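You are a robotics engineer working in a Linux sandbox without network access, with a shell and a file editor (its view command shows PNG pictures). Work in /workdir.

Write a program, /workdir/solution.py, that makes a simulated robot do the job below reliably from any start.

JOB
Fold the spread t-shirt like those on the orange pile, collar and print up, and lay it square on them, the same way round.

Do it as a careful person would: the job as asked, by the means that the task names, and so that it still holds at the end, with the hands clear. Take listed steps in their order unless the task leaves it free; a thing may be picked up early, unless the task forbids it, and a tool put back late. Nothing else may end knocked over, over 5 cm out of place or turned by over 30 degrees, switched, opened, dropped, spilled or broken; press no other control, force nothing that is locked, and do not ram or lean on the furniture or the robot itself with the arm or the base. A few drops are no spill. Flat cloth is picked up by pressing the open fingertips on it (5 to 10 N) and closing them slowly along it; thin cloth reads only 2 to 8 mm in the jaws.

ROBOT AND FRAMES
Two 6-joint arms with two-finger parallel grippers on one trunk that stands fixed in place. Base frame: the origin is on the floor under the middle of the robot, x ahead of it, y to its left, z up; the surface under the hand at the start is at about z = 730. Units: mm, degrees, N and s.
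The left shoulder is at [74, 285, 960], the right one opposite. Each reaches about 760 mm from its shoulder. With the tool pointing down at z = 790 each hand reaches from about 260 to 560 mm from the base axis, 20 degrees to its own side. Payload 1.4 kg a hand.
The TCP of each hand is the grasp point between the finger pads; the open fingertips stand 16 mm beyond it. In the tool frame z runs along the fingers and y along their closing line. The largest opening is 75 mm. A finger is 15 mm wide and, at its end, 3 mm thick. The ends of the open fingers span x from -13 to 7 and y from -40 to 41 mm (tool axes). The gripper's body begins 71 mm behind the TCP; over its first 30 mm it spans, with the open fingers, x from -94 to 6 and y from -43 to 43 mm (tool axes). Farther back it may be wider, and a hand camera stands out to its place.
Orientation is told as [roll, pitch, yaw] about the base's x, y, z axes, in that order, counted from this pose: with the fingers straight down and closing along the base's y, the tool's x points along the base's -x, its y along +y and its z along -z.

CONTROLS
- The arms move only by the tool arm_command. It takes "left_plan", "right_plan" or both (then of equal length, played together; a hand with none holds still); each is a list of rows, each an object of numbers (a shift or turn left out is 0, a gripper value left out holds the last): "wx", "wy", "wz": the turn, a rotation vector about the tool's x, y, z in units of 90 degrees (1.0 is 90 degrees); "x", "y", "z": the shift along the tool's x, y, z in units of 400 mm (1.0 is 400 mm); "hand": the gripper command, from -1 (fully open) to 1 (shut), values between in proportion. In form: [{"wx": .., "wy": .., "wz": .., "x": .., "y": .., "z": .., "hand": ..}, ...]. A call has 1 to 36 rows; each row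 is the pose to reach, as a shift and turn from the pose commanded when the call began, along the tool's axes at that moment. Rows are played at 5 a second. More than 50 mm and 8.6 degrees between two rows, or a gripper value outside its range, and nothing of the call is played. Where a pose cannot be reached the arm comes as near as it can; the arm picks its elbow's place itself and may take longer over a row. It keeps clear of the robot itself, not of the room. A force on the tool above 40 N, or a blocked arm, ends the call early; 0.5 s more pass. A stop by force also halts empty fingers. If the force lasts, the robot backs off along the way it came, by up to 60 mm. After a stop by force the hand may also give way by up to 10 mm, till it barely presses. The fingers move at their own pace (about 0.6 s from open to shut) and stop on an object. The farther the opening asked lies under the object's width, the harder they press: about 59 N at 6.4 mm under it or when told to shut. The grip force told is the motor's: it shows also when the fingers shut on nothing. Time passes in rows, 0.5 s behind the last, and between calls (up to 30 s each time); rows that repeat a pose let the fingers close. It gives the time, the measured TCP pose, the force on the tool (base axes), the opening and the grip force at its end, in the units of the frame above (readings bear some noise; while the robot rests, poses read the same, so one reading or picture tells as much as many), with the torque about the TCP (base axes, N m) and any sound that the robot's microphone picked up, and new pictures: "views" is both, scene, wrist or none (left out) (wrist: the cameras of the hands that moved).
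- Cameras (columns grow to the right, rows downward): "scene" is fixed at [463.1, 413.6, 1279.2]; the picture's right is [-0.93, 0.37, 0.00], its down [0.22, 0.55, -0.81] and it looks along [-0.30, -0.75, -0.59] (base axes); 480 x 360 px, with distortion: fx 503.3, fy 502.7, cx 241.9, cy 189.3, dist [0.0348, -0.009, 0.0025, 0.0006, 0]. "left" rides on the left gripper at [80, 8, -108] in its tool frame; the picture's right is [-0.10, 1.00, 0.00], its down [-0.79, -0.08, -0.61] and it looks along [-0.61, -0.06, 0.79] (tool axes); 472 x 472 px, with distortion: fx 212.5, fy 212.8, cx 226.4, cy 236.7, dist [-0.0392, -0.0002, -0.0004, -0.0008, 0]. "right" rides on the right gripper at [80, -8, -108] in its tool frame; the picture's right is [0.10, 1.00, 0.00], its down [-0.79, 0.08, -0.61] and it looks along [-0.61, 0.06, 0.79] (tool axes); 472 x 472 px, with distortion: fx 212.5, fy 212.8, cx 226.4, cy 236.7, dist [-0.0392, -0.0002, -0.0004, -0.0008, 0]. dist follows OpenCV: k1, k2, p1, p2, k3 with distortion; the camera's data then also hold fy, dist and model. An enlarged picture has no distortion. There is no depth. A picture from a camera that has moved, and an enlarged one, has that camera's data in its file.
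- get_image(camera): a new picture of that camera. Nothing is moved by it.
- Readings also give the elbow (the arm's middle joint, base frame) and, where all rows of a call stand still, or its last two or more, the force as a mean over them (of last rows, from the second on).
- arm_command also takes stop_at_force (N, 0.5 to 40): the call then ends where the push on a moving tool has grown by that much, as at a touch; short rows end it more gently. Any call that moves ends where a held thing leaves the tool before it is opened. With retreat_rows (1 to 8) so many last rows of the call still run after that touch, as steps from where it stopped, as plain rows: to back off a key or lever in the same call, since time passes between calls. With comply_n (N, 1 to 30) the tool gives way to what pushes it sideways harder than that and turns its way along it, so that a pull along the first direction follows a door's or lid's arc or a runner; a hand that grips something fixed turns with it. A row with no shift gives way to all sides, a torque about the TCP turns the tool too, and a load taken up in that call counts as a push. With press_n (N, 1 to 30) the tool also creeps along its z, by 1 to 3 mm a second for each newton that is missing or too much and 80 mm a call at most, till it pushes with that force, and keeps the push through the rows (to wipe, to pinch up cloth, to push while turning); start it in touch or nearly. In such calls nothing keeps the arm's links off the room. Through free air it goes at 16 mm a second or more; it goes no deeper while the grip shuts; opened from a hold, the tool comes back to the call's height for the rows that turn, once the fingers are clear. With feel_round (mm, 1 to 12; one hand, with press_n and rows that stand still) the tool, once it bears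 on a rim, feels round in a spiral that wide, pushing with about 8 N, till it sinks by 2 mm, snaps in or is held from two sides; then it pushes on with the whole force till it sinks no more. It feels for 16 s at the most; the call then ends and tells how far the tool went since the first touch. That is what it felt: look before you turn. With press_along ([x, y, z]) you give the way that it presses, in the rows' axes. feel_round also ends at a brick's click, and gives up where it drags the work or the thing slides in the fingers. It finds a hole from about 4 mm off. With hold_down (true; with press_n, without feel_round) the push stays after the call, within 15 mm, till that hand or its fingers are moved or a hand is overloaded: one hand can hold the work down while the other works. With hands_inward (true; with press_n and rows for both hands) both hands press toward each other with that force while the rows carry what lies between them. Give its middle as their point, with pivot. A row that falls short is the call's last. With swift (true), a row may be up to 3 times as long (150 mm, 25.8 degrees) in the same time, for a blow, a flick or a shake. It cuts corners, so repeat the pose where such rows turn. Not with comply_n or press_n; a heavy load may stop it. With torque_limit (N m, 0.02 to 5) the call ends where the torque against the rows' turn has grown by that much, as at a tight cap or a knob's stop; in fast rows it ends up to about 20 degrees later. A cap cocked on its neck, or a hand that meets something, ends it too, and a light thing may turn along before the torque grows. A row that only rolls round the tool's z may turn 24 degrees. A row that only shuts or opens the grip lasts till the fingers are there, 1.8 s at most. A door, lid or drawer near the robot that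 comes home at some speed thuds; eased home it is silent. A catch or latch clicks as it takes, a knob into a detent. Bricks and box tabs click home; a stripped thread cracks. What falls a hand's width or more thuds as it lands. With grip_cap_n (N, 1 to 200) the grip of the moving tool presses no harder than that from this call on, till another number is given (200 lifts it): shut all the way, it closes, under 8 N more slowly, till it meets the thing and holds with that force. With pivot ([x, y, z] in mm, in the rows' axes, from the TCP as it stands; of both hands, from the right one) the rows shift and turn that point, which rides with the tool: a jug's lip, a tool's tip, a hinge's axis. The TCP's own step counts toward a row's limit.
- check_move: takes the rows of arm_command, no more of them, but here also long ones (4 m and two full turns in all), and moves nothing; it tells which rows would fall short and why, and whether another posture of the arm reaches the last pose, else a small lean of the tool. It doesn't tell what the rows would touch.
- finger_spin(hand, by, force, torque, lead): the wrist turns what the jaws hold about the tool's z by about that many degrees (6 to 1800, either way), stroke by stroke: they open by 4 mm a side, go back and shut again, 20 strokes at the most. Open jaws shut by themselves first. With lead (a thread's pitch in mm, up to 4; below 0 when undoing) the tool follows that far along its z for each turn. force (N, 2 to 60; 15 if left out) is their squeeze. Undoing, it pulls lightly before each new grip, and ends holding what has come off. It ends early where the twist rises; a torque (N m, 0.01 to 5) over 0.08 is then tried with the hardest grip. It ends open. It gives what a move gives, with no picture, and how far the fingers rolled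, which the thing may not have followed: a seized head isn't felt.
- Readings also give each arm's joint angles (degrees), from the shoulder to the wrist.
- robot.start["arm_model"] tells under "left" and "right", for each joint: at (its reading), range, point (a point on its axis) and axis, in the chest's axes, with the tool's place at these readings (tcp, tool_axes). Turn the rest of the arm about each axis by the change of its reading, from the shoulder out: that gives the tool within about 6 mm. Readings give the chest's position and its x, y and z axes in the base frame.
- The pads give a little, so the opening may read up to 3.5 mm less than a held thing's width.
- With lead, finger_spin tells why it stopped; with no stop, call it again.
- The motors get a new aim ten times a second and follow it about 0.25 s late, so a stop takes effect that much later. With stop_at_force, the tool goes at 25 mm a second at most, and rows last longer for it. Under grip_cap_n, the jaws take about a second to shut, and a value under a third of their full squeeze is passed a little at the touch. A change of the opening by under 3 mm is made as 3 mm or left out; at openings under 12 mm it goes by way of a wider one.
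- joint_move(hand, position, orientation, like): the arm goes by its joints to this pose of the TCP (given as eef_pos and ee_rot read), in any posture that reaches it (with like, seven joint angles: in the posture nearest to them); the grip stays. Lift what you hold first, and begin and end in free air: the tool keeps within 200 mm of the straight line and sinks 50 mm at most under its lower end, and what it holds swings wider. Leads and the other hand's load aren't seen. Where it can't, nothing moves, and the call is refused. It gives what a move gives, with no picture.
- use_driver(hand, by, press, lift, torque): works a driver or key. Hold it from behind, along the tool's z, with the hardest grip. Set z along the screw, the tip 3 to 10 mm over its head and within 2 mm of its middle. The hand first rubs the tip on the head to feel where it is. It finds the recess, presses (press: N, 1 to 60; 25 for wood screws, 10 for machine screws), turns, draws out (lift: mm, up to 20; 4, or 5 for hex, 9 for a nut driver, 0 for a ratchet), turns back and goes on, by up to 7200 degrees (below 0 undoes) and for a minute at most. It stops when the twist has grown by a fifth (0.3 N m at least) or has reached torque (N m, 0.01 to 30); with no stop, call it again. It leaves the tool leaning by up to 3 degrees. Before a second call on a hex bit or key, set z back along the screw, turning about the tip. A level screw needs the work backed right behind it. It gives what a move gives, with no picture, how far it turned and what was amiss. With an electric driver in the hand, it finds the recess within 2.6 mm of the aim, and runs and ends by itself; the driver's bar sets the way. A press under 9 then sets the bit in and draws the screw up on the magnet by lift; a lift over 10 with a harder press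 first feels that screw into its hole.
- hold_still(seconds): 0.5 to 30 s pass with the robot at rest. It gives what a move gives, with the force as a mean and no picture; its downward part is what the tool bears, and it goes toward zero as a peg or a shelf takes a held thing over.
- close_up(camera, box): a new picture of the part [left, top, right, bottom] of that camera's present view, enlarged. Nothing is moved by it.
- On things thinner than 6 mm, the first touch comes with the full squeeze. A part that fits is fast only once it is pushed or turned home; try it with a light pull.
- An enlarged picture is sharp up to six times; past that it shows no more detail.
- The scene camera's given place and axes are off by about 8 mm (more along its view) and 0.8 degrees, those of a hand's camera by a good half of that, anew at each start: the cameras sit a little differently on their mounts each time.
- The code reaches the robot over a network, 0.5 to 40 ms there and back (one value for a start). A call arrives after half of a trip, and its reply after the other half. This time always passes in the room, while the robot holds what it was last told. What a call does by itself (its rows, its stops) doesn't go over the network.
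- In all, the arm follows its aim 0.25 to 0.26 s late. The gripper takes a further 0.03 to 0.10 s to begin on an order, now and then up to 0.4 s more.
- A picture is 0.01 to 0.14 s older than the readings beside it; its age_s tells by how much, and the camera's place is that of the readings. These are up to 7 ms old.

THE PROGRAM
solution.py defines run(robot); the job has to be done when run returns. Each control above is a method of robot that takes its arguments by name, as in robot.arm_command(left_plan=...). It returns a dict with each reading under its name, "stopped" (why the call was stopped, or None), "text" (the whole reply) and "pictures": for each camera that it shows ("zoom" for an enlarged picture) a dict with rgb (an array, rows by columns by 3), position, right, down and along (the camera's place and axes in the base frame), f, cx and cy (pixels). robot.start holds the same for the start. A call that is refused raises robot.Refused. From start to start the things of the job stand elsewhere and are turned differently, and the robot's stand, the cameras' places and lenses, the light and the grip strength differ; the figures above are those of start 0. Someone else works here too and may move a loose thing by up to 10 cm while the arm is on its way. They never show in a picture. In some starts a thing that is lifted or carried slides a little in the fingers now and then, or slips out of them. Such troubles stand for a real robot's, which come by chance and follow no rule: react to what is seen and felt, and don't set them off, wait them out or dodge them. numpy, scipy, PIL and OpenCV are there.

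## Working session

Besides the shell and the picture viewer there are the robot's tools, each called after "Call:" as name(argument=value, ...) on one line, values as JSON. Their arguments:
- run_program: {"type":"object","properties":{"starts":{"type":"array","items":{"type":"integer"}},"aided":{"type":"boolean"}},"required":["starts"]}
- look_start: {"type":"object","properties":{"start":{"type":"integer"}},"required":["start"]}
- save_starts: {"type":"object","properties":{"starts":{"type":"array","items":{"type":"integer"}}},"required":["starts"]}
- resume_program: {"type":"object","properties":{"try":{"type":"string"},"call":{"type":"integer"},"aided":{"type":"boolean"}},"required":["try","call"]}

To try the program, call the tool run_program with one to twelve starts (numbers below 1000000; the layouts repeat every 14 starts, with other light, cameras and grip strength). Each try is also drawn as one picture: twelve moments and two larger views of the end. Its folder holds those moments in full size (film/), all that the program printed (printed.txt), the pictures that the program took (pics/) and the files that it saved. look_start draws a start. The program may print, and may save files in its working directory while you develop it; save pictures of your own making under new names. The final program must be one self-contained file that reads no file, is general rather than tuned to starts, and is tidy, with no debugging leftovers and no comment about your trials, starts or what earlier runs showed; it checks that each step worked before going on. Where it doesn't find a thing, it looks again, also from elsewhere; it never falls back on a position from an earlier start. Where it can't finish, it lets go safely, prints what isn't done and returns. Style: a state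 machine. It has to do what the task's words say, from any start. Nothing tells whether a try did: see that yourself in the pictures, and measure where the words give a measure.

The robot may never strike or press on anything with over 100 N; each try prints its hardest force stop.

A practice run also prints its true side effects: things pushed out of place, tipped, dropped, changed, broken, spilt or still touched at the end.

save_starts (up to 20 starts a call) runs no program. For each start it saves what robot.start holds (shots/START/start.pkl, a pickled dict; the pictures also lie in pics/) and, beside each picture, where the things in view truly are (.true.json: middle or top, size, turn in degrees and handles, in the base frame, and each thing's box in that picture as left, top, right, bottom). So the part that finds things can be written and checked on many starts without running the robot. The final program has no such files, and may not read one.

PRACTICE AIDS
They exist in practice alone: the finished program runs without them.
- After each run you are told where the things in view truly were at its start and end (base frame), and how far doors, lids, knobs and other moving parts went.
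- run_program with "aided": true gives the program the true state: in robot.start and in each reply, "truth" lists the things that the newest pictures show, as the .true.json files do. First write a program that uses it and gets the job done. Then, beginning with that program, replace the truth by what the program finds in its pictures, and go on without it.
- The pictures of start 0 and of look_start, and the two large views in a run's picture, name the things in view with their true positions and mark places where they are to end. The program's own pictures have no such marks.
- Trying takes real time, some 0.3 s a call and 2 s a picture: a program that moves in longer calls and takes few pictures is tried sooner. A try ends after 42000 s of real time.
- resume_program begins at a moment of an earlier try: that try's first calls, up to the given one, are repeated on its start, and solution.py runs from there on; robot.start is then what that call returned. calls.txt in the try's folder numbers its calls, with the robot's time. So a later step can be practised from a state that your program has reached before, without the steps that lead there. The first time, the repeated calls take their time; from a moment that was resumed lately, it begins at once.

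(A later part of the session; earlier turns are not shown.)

View /workdir/tmp/a1.png

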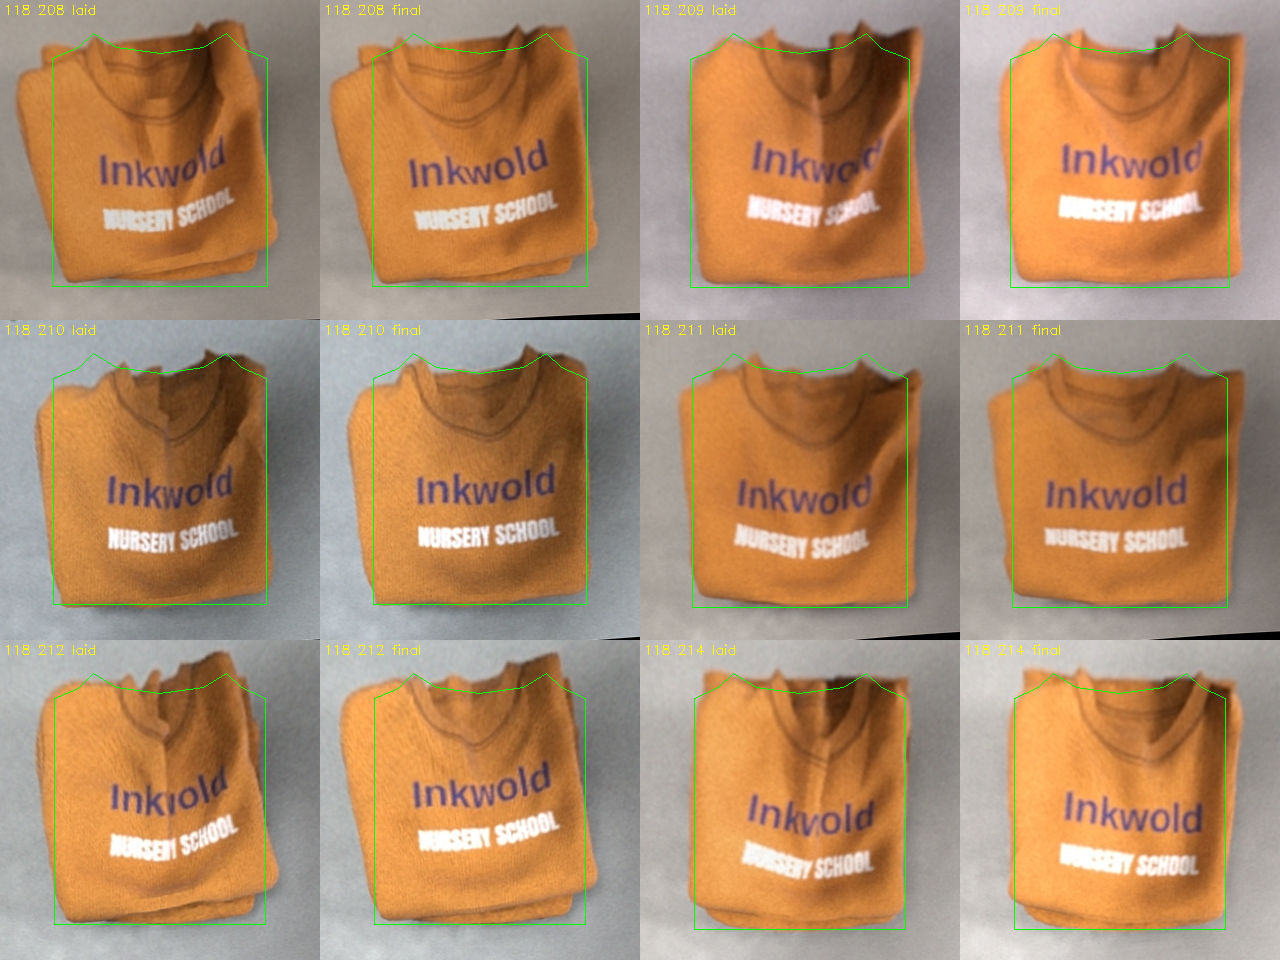

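View /workdir/tmp/a2.png

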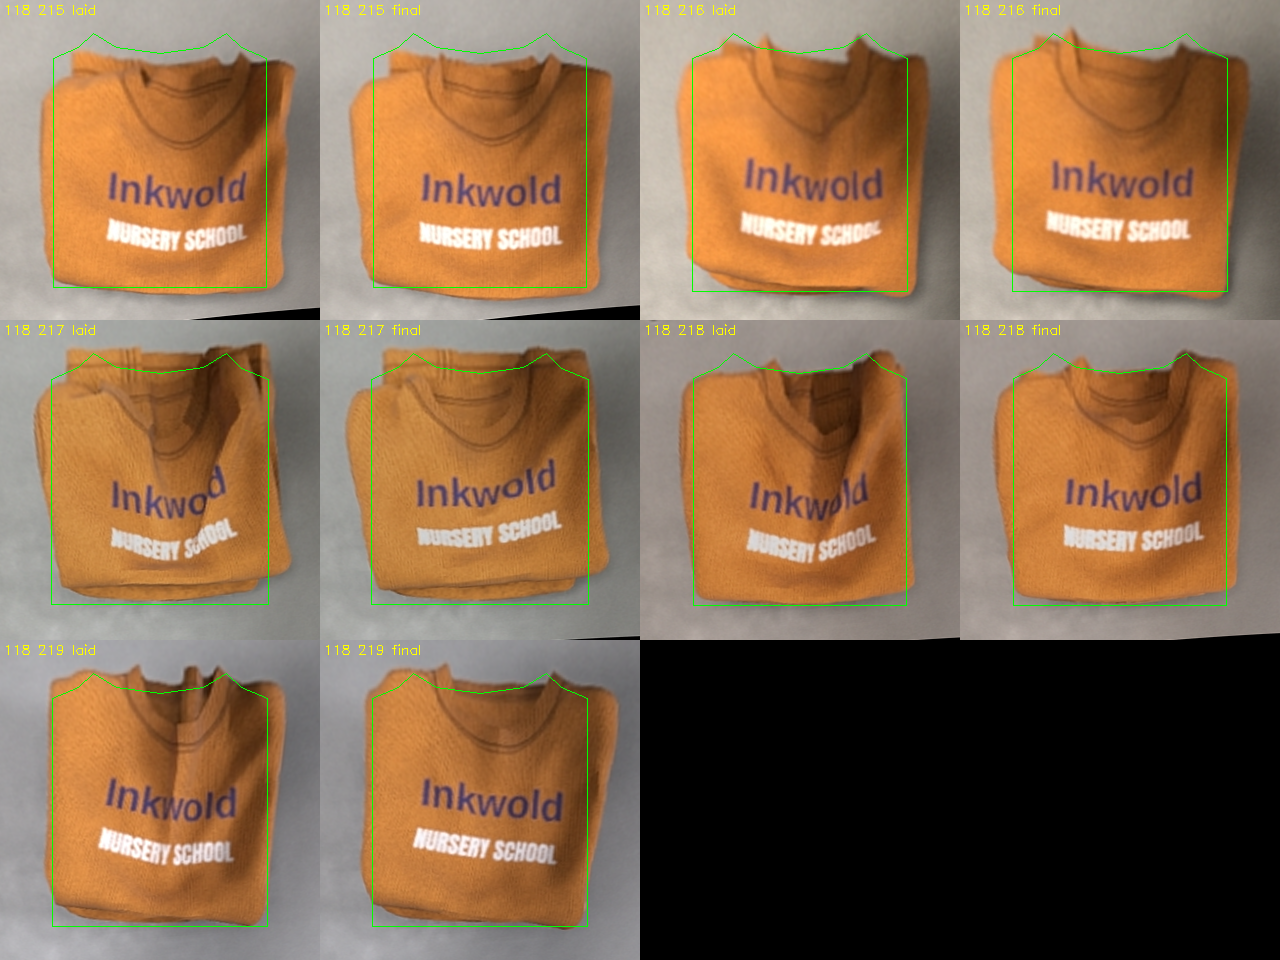

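```bash
cd /workdir; cat p2_arm.py; sed -n 78,135p runs/118_start213/calls.txt | cut -c1-260
```

```text
# ---------------------------------------------------------------- arms

JOINTS = [0, 1, 3, 4, 5, 6]
FINGERTIP = np.array([-3.0, 0.0, 16.0])
CAMERA = np.array([85.0, 0.0, -112.0])
SIGHT = unit(np.array([-0.2, 0.0, 1.0]))  # the middle of what a hand camera sees past the fingers
SHELF = np.array([(-500, -440, 0), (150, 440, 850)], float)  # the robot's own stand
FOOT_RADIUS, FOOT_TOP = 45.0, 960.0
FRICTION_LAG = np.array([0.3, 1.1, 0.8, 0.9, 0.75, 0.9])  # degrees by which each joint trails its command
COMPLIANCE = np.array([0.65, 0.65, 0.65, 1.7, 3.0, 3.0])  # degrees by which each joint yields to 1 N m
HAND_BALLS = np.array([(0, 0, 0, 12), (-12, 0, -40, 25), (-45, 0, -85, 50), (-45, 45, -70, 38), (-45, -45, -70, 38),
                       (-44, 0, -125, 35), (10, 0, -124, 10), (45, 0, -118, 10), (*CAMERA, 24)], float)


class Arm:
    """One arm: closed-form kinematics, its calibration, and the pose it was last told."""

    def __init__(self, side, start):
        self.side = side
        model = start["arm_model"][side]
        chest, axes = np.array(start["chest position"]), np.array(start["chest axes"]).T
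        points = np.array(model["point"])[JOINTS] @ axes.T + chest
        lines = np.array(model["axis"])[JOINTS] @ axes.T
        tcp, R = axes @ model["tcp"] + chest, axes @ np.array(model["tool_axes"]).T
        wrist = points[5] + lines[5] * ((points[4] - points[5]) @ lines[5])
        self.base = points[0]
        self.shoulder = np.linalg.norm((points[1] - points[0])[:2]), points[1][2]
        self.links = [np.linalg.norm(b - a) for a, b in zip(points[1:4], (points[2], points[3], wrist))]
        self.wrist = R.T @ (wrist - tcp)
        angles, _, own = self.posture(tcp, R)
        sign = np.sign((own * lines).sum(1))
        ends = sign[:, None] * (np.array(model["range"])[JOINTS] - np.array(model["at"])[JOINTS, None])
        self.limits = np.sort(ends, axis=1) + angles[:, None]
        self.error = np.zeros(12)  # six joint offsets, then the camera mount's turn and shift
        self.lag = np.zeros(6)
        self.read(start)
        self.told = self.goal = self.reading

    def posture(self, p, R):
        """Joint angles, points and axes for a tool pose; out of reach, the arm is straight."""
        upper, fore, neck = self.links
        wrist, z = p + R @ self.wrist, R[:, 2]
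        out = unit(at(wrist - self.base, 0))
        across = cross(UP, out)
        drop = unit(z - across * (z @ across))
        shoulder = at(self.base + out * self.shoulder[0], self.shoulder[1])
        end = wrist - neck * drop
        span = np.linalg.norm(end - shoulder)
        bend = np.arccos(np.clip((span ** 2 - upper ** 2 - fore ** 2) / (2 * upper * fore), -1, 1))
        first = (np.arctan2((end - shoulder) @ out, (end - shoulder)[2])
                 - np.arctan2(fore * np.sin(bend), upper + fore * np.cos(bend)))
        elbow = shoulder + upper * (np.sin(first) * out + np.cos(first) * UP)
        swing = cross(across, drop)
        angles = wrap(np.degrees([np.arctan2(out[1], out[0]), first, bend,
                                  np.arctan2(drop @ out, drop[2]) - first - bend,
                                  np.arctan2(cross(drop, z) @ swing, drop @ z),
                                  np.arctan2(cross(swing, R[:, 0]) @ z, swing @ R[:, 0])]))
        return (angles, np.array([self.base, shoulder, elbow, end, wrist, wrist]),
                np.array([UP, across, across, across, swing, z]))

    def clears(self, p, R):
        """True if the pose keeps the hand off the robot's stand and off the foot of its own arm."""
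        centres = p + HAND_BALLS[:, :3] @ R.T
        stand = np.linalg.norm(centres - np.clip(centres, *SHELF), axis=1)
        foot = np.linalg.norm(centres - np.clip(centres, at(self.base, 0), at(self.base, FOOT_TOP)), axis=1) - FOOT_RADIUS
        return bool(np.all(np.minimum(stand, foot) > HAND_BALLS[:, 3] + 10))

    def reaches(self, p, R):
        """True if the pose is clear and leaves room at every joint."""
        angles = self.posture(p, R)[0]
        return bool(self.clears(p, R) and angles[2] > 30 and np.all(angles > self.limits[:, 0] + 7)
                    and np.all(angles < self.limits[:, 1] - 7))

    def leanings(self, p, R):
        axis = cross(unit(at(p - self.base, 0)), UP)
        return (turn(axis * lean) @ R for lean in sorted(range(-40, 70, 2), key=abs))

    def touching(self, tip, yaw, most=46, roll=0.0):
        """The most upright pose with the fingertips at tip and room above it, or None."""
        for tilt in sorted(range(-30, most + 1, 2), key=abs):
            R = tool(yaw, 0, roll) @ turn([0, -tilt, 0])
            p = tip - R @ FINGERTIP + UP * 10 * abs(R[2, 0])
            if all(self.reaches(p + UP * lift, R) for lift in (-25, 0, 60)):
                return p, R
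        return None

    def holding(self, tip, R):
        """The pose with the fingertips at tip, leaned from R in the arm's plane no more than it takes."""
        for leaned in self.leanings(tip, R):
            if self.reaches(tip - leaned @ FINGERTIP, leaned):
                return tip - leaned @ FINGERTIP, leaned
        raise Trouble(f"the {self.side} hand cannot reach {np.round(tip)}")

    def viewing(self, point, yaw, distance):
        """A pose from which the hand's camera has the point in plain view."""
        for R in self.leanings(point, tool(yaw)):
            p = point - R @ (SIGHT * distance + CAMERA)
            if self.reaches(p, R):
                return p, R
        raise Trouble(f"the {self.side} camera cannot be brought over {np.round(point)}")

    def balls(self, p, R):
        """Centres and radii of balls that cover the arm."""
        _, (_, shoulder, elbow, end, wrist, _), axes = self.posture(p, R)
        chain = np.vstack([np.linspace(shoulder, elbow, 5), np.linspace(elbow, end, 7), wrist, wrist + 40 * axes[4]])
        return (np.vstack([chain, p + HAND_BALLS[:, :3] @ R.T]),
                np.r_[[42] * 5, [35] * 6, 45, 40, 40, HAND_BALLS[:, 3]])

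    def twists(self, p, R, point):
        """6 x 6: the turn (degrees) of the tool and the shift of a point on it, per degree of each joint."""
        _, points, axes = self.posture(p, R)
        return np.vstack([axes.T, np.radians(np.cross(axes, point - points)).T])

    def nudged(self, p, R, joints):
        step = self.twists(p, R, p) @ joints
        return p + step[3:], turn(step[:3]) @ R

    def read(self, reply):
        R = Rotation.from_euler("xyz", reply[self.side + "_ee_rot"], degrees=True).as_matrix() @ tool(0)
        self.reading = np.array(reply[self.side + "_eef_pos"], float), R
        self.angles = reply[self.side + "_joint angles"]
        self.opening = reply[self.side + "_opening"]
        self.force = np.array(reply[self.side + "_force"], float)

    @property
    def pose(self):
        """Where the tool truly is."""
        return self.nudged(*self.reading, self.error[:6])

    @property
    def tip(self):
        p, R = self.pose
        return p + R @ FINGERTIP

    @property
    def holds(self):
        """True if the fingers are shut with cloth between them."""
        return 0.3 < self.opening < 10

    def aims(self, poses):
        """What to command for these true poses, allowing for the joints' offsets and friction."""
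        before, result = self.posture(*self.pose)[0], []
        for p, R in poses:
            angles = self.posture(p, R)[0]
            self.lag = np.clip(self.lag + wrap(angles - before), -FRICTION_LAG, FRICTION_LAG)
            result.append(self.nudged(p, R, self.lag - self.error[:6]))
            before = angles
        return result

    def bearing_down(self, pose, force):
        """The command that, instead of this one, pushes the fingertips straight down with this much more force."""
        lever = np.degrees(self.twists(*self.reading, self.reading[0] + self.reading[1] @ FINGERTIP)[5]) / 1000
        return self.nudged(*pose, -COMPLIANCE * lever * force)

    def row(self, p, R):
        shift = self.told[1].T @ (p - self.told[0]) / 400
        spin = turn_of(self.told[1].T @ R) / 90
        return {key: float(value) for key, value in zip(("x", "y", "z", "wx", "wy", "wz"), (*shift, *spin))}


def gap(arms, poses):
    """The least distance between the two arms in these poses."""
    (a, ra), (b, rb) = (arms[side].balls(*poses[side]) for side in SIDES)
    return (np.linalg.norm(a[:, None] - b, axis=2) - ra[:, None] - rb).min()

78 100.8 s get_image
79 103.1 s arm_command
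80 103.8 s arm_command
81 106.0 s arm_command
82 109.3 s arm_command
83 109.3 s get_image
84 110.1 s arm_command
85 110.8 s arm_command
86 111.6 s arm_command
87 113.1 s arm_command
88 113.9 s arm_command
89 114.0 s get_image
90 114.9 s arm_command
91 115.7 s arm_command
92 116.4 s arm_command
93 117.2 s arm_command
94 118.9 s arm_command
95 118.9 s get_image
96 121.1 s arm_command
97 121.8 s arm_command
98 123.6 s arm_command
99 124.3 s arm_command
100 125.7 s arm_command
101 126.8 s arm_command
102 128.4 s arm_command
103 129.1 s joint_move
104 129.8 s joint_move
105 132.8 s arm_command
106 135.2 s arm_command
107 135.2 s get_image
108 135.3 s get_image
109 135.3 s get_image
110 136.8 s arm_command
111 136.8 s get_image
112 136.8 s get_image
113 136.9 s get_image
114 139.3 s arm_command
115 142.1 s arm_command
116 142.1 s get_image
117 143.1 s arm_command
118 143.8 s arm_command
119 144.5 s arm_command
120 145.9 s arm_command
121 145.9 s get_image
122 148.1 s arm_command
123 148.8 s arm_command
124 150.9 s arm_command
125 154.1 s arm_command
126 154.1 s get_image
127 155.4 s arm_command
128 156.1 s arm_command
129 156.9 s arm_command
130 158.2 s arm_command
131 158.9 s arm_command
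132 158.9 s get_image
133 159.9 s arm_command
134 160.8 s arm_command
135 161.7 s arm_command
```

```bash
cd /workdir && cat p3_vision.py
```

```text
# ---------------------------------------------------------------- pictures

ARM_SPREAD = np.array([1.0, 1.0, 1.8, 2.5, 2.2, 2.2, 0.6, 0.6, 0.6, 4.0, 4.0, 4.0])
HAND_VIEW_SPREAD = np.array([0.5, 0.5, 0.4, 2.5, 2.5, 2.5])
SCENE_VIEW_SPREAD = np.array([0.7, 0.7, 0.7, 7.0, 7.0, 7.0])
FINGER_OUTLINES = ([(155, 190), (192, 190), (188, 300), (30, 310), (70, 265)],
                   [(268, 190), (305, 190), (385, 265), (420, 310), (268, 300)])
SHUT_FINGER_OUTLINE = [(185, 188), (275, 188), (360, 300), (100, 300)]


class View:
    """One picture: its orange patches, their outlines as rays, and the camera's place."""

    def __init__(self, picture, arm=None):
        self.arm = arm
        self.origin = np.array(picture["position"], float)
        self.axes = np.array([picture["right"], picture["down"], picture["along"]], float).T
        self.lens = np.array([[picture["f"], 0, picture["cx"]],
                              [0, picture.get("fy", picture["f"]), picture["cy"]], [0, 0, 1]])
        self.distortion = np.array(picture.get("dist", np.zeros(5)), float)
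        self.rgb = cv2.GaussianBlur(picture["rgb"].astype(np.float32), (0, 0), 0.7)
        self.hidden = np.zeros(self.rgb.shape[:2], np.uint8)
        self.spread = SCENE_VIEW_SPREAD
        if arm:
            self.spread = HAND_VIEW_SPREAD
            R = arm.reading[1]
            mount = np.block([[R, np.zeros((3, 3))], [np.zeros((3, 3)), R]])
            self.coupling = np.hstack([arm.twists(*arm.reading, self.origin), mount])
            self.hidden[298:] = 1
            for outline in FINGER_OUTLINES if arm.opening > 70 else [SHUT_FINGER_OUTLINE]:
                cv2.fillPoly(self.hidden, [np.array(outline)], 1)
            if 15 < arm.opening <= 70:
                cv2.fillPoly(self.hidden, [cv2.convexHull(np.vstack(FINGER_OUTLINES))], 1)
        self.warm = self.orange()
        orange = self.warm & (1 - self.hidden)
        contours = [c for c in cv2.findContours(orange, cv2.RETR_EXTERNAL, cv2.CHAIN_APPROX_NONE)[0]
                    if cv2.contourArea(c) > 200]
        self.cloth = cv2.drawContours(np.zeros_like(orange), contours, -1, 1, -1)
        self.printed = cv2.erode(self.cloth, np.ones((7, 7), np.uint8)) & (1 - orange)
        self.edge = self.rays(np.vstack([np.zeros((0, 2))] + [self.refine(c[:, 0]) for c in contours])[::3])

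    def orange(self):
        """The pixels that are much warmer than the grey table; glare pales the cloth, so bright ones need less."""
        red, green, blue = np.moveaxis(self.rgb, 2, 0)
        warmth = (red - blue) / (red + green + blue + 12)
        grey = (warmth < 0.14) & (red + green + blue > 200) & (self.hidden == 0)
        cast = np.median(warmth[grey]) if grey.sum() > 500 else 0.0
        least = cast + np.interp(red, [40, 100, 190, 235], [0.25, 0.19, 0.165, 0.125])
        found = (warmth > least) & (red > 1.08 * green)
        return cv2.morphologyEx(found.astype(np.uint8), cv2.MORPH_OPEN, np.ones((3, 3), np.uint8))

    def refine(self, contour):
        """Sub-pixel points where the cloth borders on the table."""
        along = (np.roll(contour, -3, 0) - np.roll(contour, 3, 0)).astype(float)
        normal = along[:, ::-1] * [-1, 1] / (np.linalg.norm(along, axis=1)[:, None] + 1e-9)
        steps = np.arange(-4, 4.1, 0.5)
        grid = (contour[:, None] + normal[:, None] * steps[:, None]).astype(np.float32)
        profile = cv2.remap(self.rgb, grid[..., 0], grid[..., 1], cv2.INTER_LINEAR)
        inner, outer = profile[:, :3].mean(1), profile[:, -2:].mean(1)
        cast = (outer[:, 0] + 3) / (outer[:, 2] + 3)
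        tint = profile[..., 0] - np.clip(cast, 0.6, 1.6)[:, None] * profile[..., 2]
        high, low = tint[:, :3].mean(1), tint[:, -2:].mean(1)
        share = np.clip((tint - low[:, None]) / np.maximum(high - low, 1)[:, None], 0, 1)
        offset = steps[0] - 0.25 + 0.5 * share.sum(1)
        fringe = cv2.dilate(np.pad(self.hidden, 1, constant_values=1), np.ones((9, 9), np.uint8))[1:-1, 1:-1]
        good = ((high - low > 15) & (cast < 1.6) & (np.abs(offset) < 2.5) & (outer.sum(1) > 0.4 * inner.sum(1))
                & (fringe[contour[:, 1], contour[:, 0]] == 0))
        return (contour + normal * offset[:, None])[good]

    def rays(self, pixels):
        if len(pixels) == 0:
            return np.zeros((0, 3))
        flat = cv2.undistortPoints(np.asarray(pixels, float).reshape(-1, 1, 2), self.lens, self.distortion)[:, 0]
        return np.c_[flat, np.ones(len(flat))]

    def error(self):
        return self.coupling @ self.arm.error if self.arm else np.zeros(6)

    def camera(self, error=None):
        error = self.error() if error is None else error
        return self.origin + error[3:], turn(error[:3]) @ self.axes

    def ground(self, rays, z, error=None):
        """Where rays meet the level z."""
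        origin, axes = self.camera(error)
        d = rays @ axes.T
        return origin[:2] + d[:, :2] * ((z - origin[2]) / np.minimum(d[:, 2:], -0.02))

    def pixels(self, xy, z):
        """Where points on the level z appear; far off the picture if they are out of view."""
        origin, axes = self.camera()
        d = (np.concatenate([xy, np.full_like(xy[..., :1], z)], axis=-1) - origin) @ axes
        flat = d[..., :2] / np.maximum(d[..., 2:], 1.0)
        r2 = (flat ** 2).sum(-1, keepdims=True)
        k1, k2 = self.distortion[:2]
        pixel = flat * (1 + k1 * r2 + k2 * r2 ** 2) * self.lens.diagonal()[:2] + self.lens[:2, 2]
        pixel[(r2[..., 0] > 3.5) | (d[..., 2] < 1)] = -9
        return pixel.astype(np.float32)

    def sample(self, image, xy, z):
        """The image's values at a grid of points on the level z, and which of them are in sight."""
        pixel = self.pixels(xy, z)
        return tuple(cv2.remap(layer, pixel[..., 0], pixel[..., 1], cv2.INTER_NEAREST)
                     for layer in (image, 1 - self.hidden))

    def evidence(self, xy, z):
        """1 where the grid shows cloth, -1 where it shows something else, 0 where it is hidden."""
        cloth, seen = self.sample(self.cloth, xy, z)
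        return (2.0 * cloth - 1) * seen

    def ignore(self, polygon, z):
        """Forget what lies within or close to a polygon."""
        height, width = self.hidden.shape
        rows, columns = np.mgrid[2:height:4, 2:width:4]
        near = depth_in(polygon, self.ground(self.rays(np.c_[columns.ravel(), rows.ravel()]), z)) > -20
        near = cv2.resize(near.reshape(rows.shape).astype(np.uint8), (width, height), interpolation=cv2.INTER_NEAREST)
        self.hidden |= near
        self.cloth &= 1 - near
        self.edge = self.edge[depth_in(polygon, self.ground(self.edge, z)) <= -20]

    def keep_edges(self, polygon, z):
        """Forget the outline points that lie outside a polygon."""
        self.edge = self.edge[depth_in(polygon, self.ground(self.edge, z)) > 0]

    def border(self, point, outward, z):
        """How far beyond a point the cloth ends in this direction, or None if that is not in sight."""
        steps = np.arange(-45, 45, 0.5)
        seen = self.evidence(grid(np.r_[point, bearing(outward)], steps, np.array([-6.0, 0.0, 6.0])), z).mean(1)
        ends = [i for i in range(10, len(steps) - 16) if seen[i - 10:i].min() > 0 and seen[i + 3:i + 16].max() < 0
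                and seen[i] <= 0]
        return min(steps[ends], key=abs) if ends else None

    def overhang(self, finger, outward):
        """How far the cloth reaches beyond a fingertip that bears on it, toward the other finger."""
        xy = grid(np.r_[finger[:2], bearing(outward)], np.arange(0.0, 50.0), np.arange(-25.0, 25.0))
        return int((self.sample(self.warm, xy, finger[2] + 4)[0].sum(1) >= 5).sum())

    def ink(self, centre, z, radius=80.0):
        """The middle of the print that lies near a point, or None."""
        xy = grid(np.r_[centre, 0], *[np.arange(-radius, radius, 1.5)] * 2)
        found = (self.sample(self.printed, xy, z)[0] > 0) & (np.linalg.norm(xy - centre, axis=2) < radius)
        return xy[found].mean(0) if found.sum() > 60 else None


def depth_in(polygon, points):
    """How far inside a polygon each point lies; negative outside."""
    outline = polygon.astype(np.float32)
    return np.array([cv2.pointPolygonTest(outline, (float(x), float(y)), True) for x, y in points])


def grid(pose, us, vs):
    return place(pose, np.stack(np.meshgrid(us, vs, indexing="ij"), axis=-1))


def nearest_on(polygon, points):
    """For each point: the nearest side, the place along it, that side's normal and the distance."""
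    sides = np.roll(polygon, -1, 0) - polygon
    share = np.clip(((points[:, None] - polygon) * sides).sum(2) / ((sides ** 2).sum(1) + 1e-9), 0, 1)
    away = points[:, None] - polygon - share[..., None] * sides
    side = (away ** 2).sum(2).argmin(1)
    every = np.arange(len(points))
    away = away[every, side]
    distance = np.linalg.norm(away, axis=1)
    return side, share[every, side][:, None], away / (distance[:, None] + 1e-9), distance


def fit(shape, guess, spread, views, learn=False, rough=12.0):
    """Fit shape(parameters) -> (polygon, z) to the outlines in the views.

    Each camera may be a little off; with learn, the arms' calibration is fitted too.  Returns
    the parameters, the calibration and each view's share of outline points that agree.
    """
    n = len(guess)
    arms = sorted({view.arm for view in views if view.arm and learn}, key=lambda arm: arm.side)
    column = {arm: n + 6 * len(views) + 12 * k for k, arm in enumerate(arms)}
    prior = np.concatenate([guess, np.zeros(6 * len(views) + 12 * len(arms))])
    weight = np.concatenate([spread] + [view.spread for view in views] + [ARM_SPREAD] * len(arms)) ** -2.0
    x = prior.copy()
    for arm in arms:
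        x[column[arm]:column[arm] + 12] = arm.error
    for scale in np.r_[np.geomspace(rough, 1.0, 9), 1.0, 1.0]:
        polygon, z = shape(x[:n])
        moved = [shape(x[:n] + 0.01 * step) for step in np.eye(n)]
        normal_matrix, slope, agree = np.diag(weight), weight * (x - prior), []
        for k, view in enumerate(views):
            own = slice(n + 6 * k, n + 6 * k + 6)
            shared = slice(column[view.arm], column[view.arm] + 12) if view.arm in column else None
            error = x[own] + (view.coupling @ x[shared] if shared else view.error())
            points = view.ground(view.edge, z, error)
            side, share, normal, distance = nearest_on(polygon, points)
            origin = view.camera(error)[0]
            ray = np.c_[points - origin[:2], np.full(len(points), z - origin[2])]
            lean = (ray[:, :2] * normal).sum(1) / ray[:, 2]
            plane = np.c_[normal, -lean]
            per_pixel = np.linalg.norm(ray, axis=1) * np.linalg.norm(plane, axis=1) / view.lens[0, 0]
            J = np.zeros((len(points), len(x)))
            J[:, own] = np.c_[np.radians(np.cross(ray, plane)), plane]
            if shared:
                J[:, shared] = J[:, own] @ view.coupling
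            for i, (other, other_z) in enumerate(moved):
                change = (other - polygon) / 0.01
                change = change[side] * (1 - share) + change[(side + 1) % len(polygon)] * share
                J[:, i] = lean * (other_z - z) / 0.01 - (change * normal).sum(1)
            near = distance < 25 + 4 * scale
            noise = np.hypot(per_pixel, 0.8)
            w = near / (1 + (distance / noise / scale) ** 2) / (noise * max(1.5, scale)) ** 2
            normal_matrix += J.T @ (J * w[:, None])
            slope += J.T @ (w * distance)
            agree.append(np.sum(distance < 2.5 * noise) / max(near.sum(), 15))
        x -= np.linalg.solve(normal_matrix, slope)
    return x[:n], {arm: x[column[arm]:column[arm] + 12] for arm in arms}, np.array(agree)


def likeness(views, polygon, z, reach=np.inf):
    """How well an outline parts cloth from table in a band along it, within reach of the cameras: 1 at best."""
    low, high = polygon.min(0) - 40, polygon.max(0) + 40
    xy = grid(np.zeros(3), np.arange(low[0], high[0], 7.0), np.arange(low[1], high[1], 7.0))
    depth = depth_in(polygon, xy.reshape(-1, 2)).reshape(xy.shape[:2])
    wanted = np.sign(depth) * ((np.abs(depth) > 10) & (np.abs(depth) < 40))
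    votes = np.array([wanted * view.evidence(xy, z) * (np.linalg.norm(xy - view.origin[:2], axis=2) < reach)
                      for view in views])
    return float(np.mean([(side * votes).sum() / max(np.abs(side * votes).sum(), 1) for side in (wanted > 0, wanted < 0)]))


def mirrored(half, other=None):
    other = half if other is None else other
    return np.vstack([half, other[:0:-1] * [1, -1]])


def folded_half(top, bottom):
    """Half the pattern with its side folded in along a line from v = top (u = 0) to v = bottom (hem)."""
    u = np.interp(top + (bottom - top) * 0.06, PATTERN[2:7, 1], PATTERN[2:7, 0])
    return np.vstack([PATTERN[:4], [(u, top + (bottom - top) * u / LENGTH), (LENGTH, bottom)]])


def spread_shape(p):
    return place(p, mirrored(PATTERN)), CLOTH


def flipped_shape(p):
    """The shirt with the side at negative v folded in."""
    return place(p, mirrored(PATTERN, folded_half(p[3], p[4]))), CLOTH + 1


def strip_shape(p):
    return place(p, mirrored(folded_half(p[5], p[6]), folded_half(p[3], p[4]))), CLOTH + 4


def folded_shape(p):
    """A shirt folded in two: its pose, then its length, its width and the height of its outline."""
    half = np.vstack([folded_half(p[4] / 2, p[4] / 2)[:-1], (p[3], p[4] / 2)])
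    return place(p, mirrored(half)), p[5]


def search(views, outline, z, angles, cell=8.0):
    """The pose at which an outline best covers the cloth in the views, and how well (1 at best)."""
    xs, ys = np.arange(0, 950, cell), np.arange(-850, 850, cell)
    seen = sum(view.evidence(grid(np.zeros(3), xs, ys), z) for view in views)
    seen = np.clip(seen, -1, 1).astype(np.float32)
    centre, size, best = outline.mean(0), int(340 / cell), (-np.inf, None)
    for angle in angles:
        corners = place(np.array([0, 0, angle]), outline - centre) / cell + size
        inside = cv2.fillPoly(np.zeros((2 * size + 1,) * 2, np.uint8), [np.round(corners[:, ::-1]).astype(np.int32)], 1)
        ring = cv2.dilate(inside, np.ones((9, 9), np.uint8)) - inside
        kernel = inside.astype(np.float32) - ring
        score = cv2.filter2D(seen, -1, kernel / np.abs(kernel).sum(), borderType=cv2.BORDER_CONSTANT)
        i, j = np.unravel_index(score.argmax(), score.shape)
        if score[i, j] > best[0]:
            best = score[i, j], np.r_[place(np.array([xs[i], ys[j], angle]), -centre), angle]
    return best[1], best[0]
```

```bash
cd /workdir && ls runs/118_start213/pics/*.png | xargs -n1 basename | tr '\n' ' '; echo; ls runs/118_start212/pics/*.png | xargs -n1 basename | tr '\n' ' '; echo; cat p1_head.py; ls runs/118_start213; cat runs/118_start213/printed.txt
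```

```text
000_left.png 000_right.png 000_scene.png 002_left.png 003_right.png 004_scene.png 006_left.png 007_right.png 010_left.png 011_right.png 013_right.png 016_right.png 018_left.png 019_right.png 020_scene.png 030_left.png 031_right.png 032_scene.png 035_left.png 036_right.png 043_left.png 044_right.png 057_left.png 058_right.png 059_scene.png 061_left.png 062_right.png 070_left.png 071_right.png 081_left.png 082_right.png 083_scene.png 087_left.png 092_left.png 099_right.png 105_right.png 112_right.png 127_left.png 128_right.png 129_scene.png 131_left.png 132_right.png 133_scene.png 136_left.png 142_left.png 148_right.png 154_right.png 162_right.png 176_left.png 177_right.png 178_scene.png 180_left.png 181_right.png 182_scene.png 185_left.png 192_left.png 197_right.png 204_right.png 211_right.png 225_left.png 226_right.png 227_scene.png 229_left.png 230_right.png 231_scene.png 234_left.png 239_left.png 245_right.png 252_right.png 260_right.png 273_left.png 274_right.png 275_scene.png 277_left.png 278_right.png 279_scene.png 282_left.png 287_left.png 293_right.png 299_right.png 306_right.png 313_right.png 318_right.png 326_right.png 
000_left.png 000_right.png 000_scene.png 002_left.png 003_right.png 004_scene.png 006_left.png 007_right.png 010_left.png 011_right.png 013_right.png 015_right.png 018_left.png 019_right.png 020_scene.png 030_left.png 031_right.png 032_scene.png 035_left.png 036_right.png 043_left.png 044_right.png 057_left.png 058_right.png 059_scene.png 061_left.png 062_right.png 068_left.png 069_right.png 078_left.png 079_right.png 080_scene.png 084_left.png 089_left.png 096_left.png 102_left.png 108_right.png 114_right.png 121_right.png 128_right.png 133_right.png 140_right.png 146_right.png 158_left.png 159_right.png 160_scene.png 162_left.png 163_right.png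 164_scene.png 167_left.png 173_left.png 179_right.png 184_right.png 190_right.png 195_left.png 197_left.png 208_right.png 210_right.png 212_right.png 214_right.png 216_right.png 229_right.png 234_right.png 237_right.png 287_right.png 289_right.png 
"""Fold a spread t-shirt and lay it on the pile of folded ones.

The shirt lies print up.  The steps, each checked in the hand cameras' pictures:

  survey   find the shirt and the pile; calibrate both arms on the shirt's outline
  shift    slide the shirt under a fingertip until both hands can reach one fold line
  flip     lift it by that line and lay it down crosswise, print down, that side folded in
  side     fold the other side in
  halve    fold the shoulders over onto the hem, so that the print is up again
  carry    take it by that fold and bring it round to the pile's collar end
  lay      draw it onto the pile and let go
  smooth   stroke it flat
  inspect  compare it with the pile

A step that goes wrong leads to recover, which lets go, looks again and goes on from the form
that the shirt is in; if that does not help, give_up lets go and tells what is left to do.

Units are mm and degrees.  On the shirt, u runs from the collar to the hem and v across.
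"""
from collections import namedtuple

import cv2
import numpy as np
from scipy.spatial.transform import Rotation

SIDES = ("left", "right")
UP = np.array([0.0, 0.0, 1.0])
TABLE = 730.0
CLOTH = TABLE + 3.0

# Half of the garment's pattern as (u, v), from the back of the neck round to the hem.
PATTERN = np.array([(15, 0), (10.6, 32.6), (0, 50.2), (11, 61.3), (48.7, 151), (89.3, 224),
                    (103.7, 238), (184.7, 187), (165.8, 149), (400, 148)])
LENGTH, HALF_BODY = PATTERN[-1]


class Trouble(Exception):
    """A step cannot be carried out."""


# ---------------------------------------------------------------- geometry

def unit(v):
    return v / np.linalg.norm(v)


def cross(a, b):
    return np.array([a[1] * b[2] - a[2] * b[1], a[2] * b[0] - a[0] * b[2], a[0] * b[1] - a[1] * b[0]])


def wrap(degrees):
    return (degrees + 180.0) % 360.0 - 180.0


def heading(degrees):
    return np.array([np.cos(np.radians(degrees)), np.sin(np.radians(degrees))])


def bearing(v):
    return np.degrees(np.arctan2(v[1], v[0]))


def turn(vector):
    """Rotation matrix of a rotation vector in degrees."""
    return cv2.Rodrigues(np.radians(np.asarray(vector, float)))[0]


def turn_of(matrix):
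    return Rotation.from_matrix(matrix).as_rotvec(degrees=True)


def tool(yaw, tilt=0.0, roll=0.0):
    """Tool axes: fingers down, rolled about the finger's width, tilted about the closing line, yawed."""
    return turn([0, 0, yaw]) @ turn([0, -tilt, 0]) @ turn([roll, 0, 0]) @ np.diag([-1.0, 1.0, -1.0])


def at(xy, z):
    return np.array([xy[0], xy[1], z], float)


def place(pose, uv):
    """Base-frame xy of points given in the frame (x, y, direction of u)."""
    c, s = heading(pose[2])
    return np.asarray(uv, float) @ np.array([[c, s], [-s, c]]) + pose[:2]


def local(pose, xy):
    c, s = heading(pose[2])
    return (np.asarray(xy, float) - pose[:2]) @ np.array([[c, -s], [s, c]])

calls.txt
film
film.png
pics
printed.txt
solution.py
halve: right hand out of reach, approached as far as the arm can
halve: right hand out of reach, approached as far as the arm can
halve: right hand out of reach, approached as far as the arm can
halve: right hand out of reach, approached as far as the arm can
halve: right hand out of reach, approached as far as the arm can
Not done: the shirt is only partly folded
```

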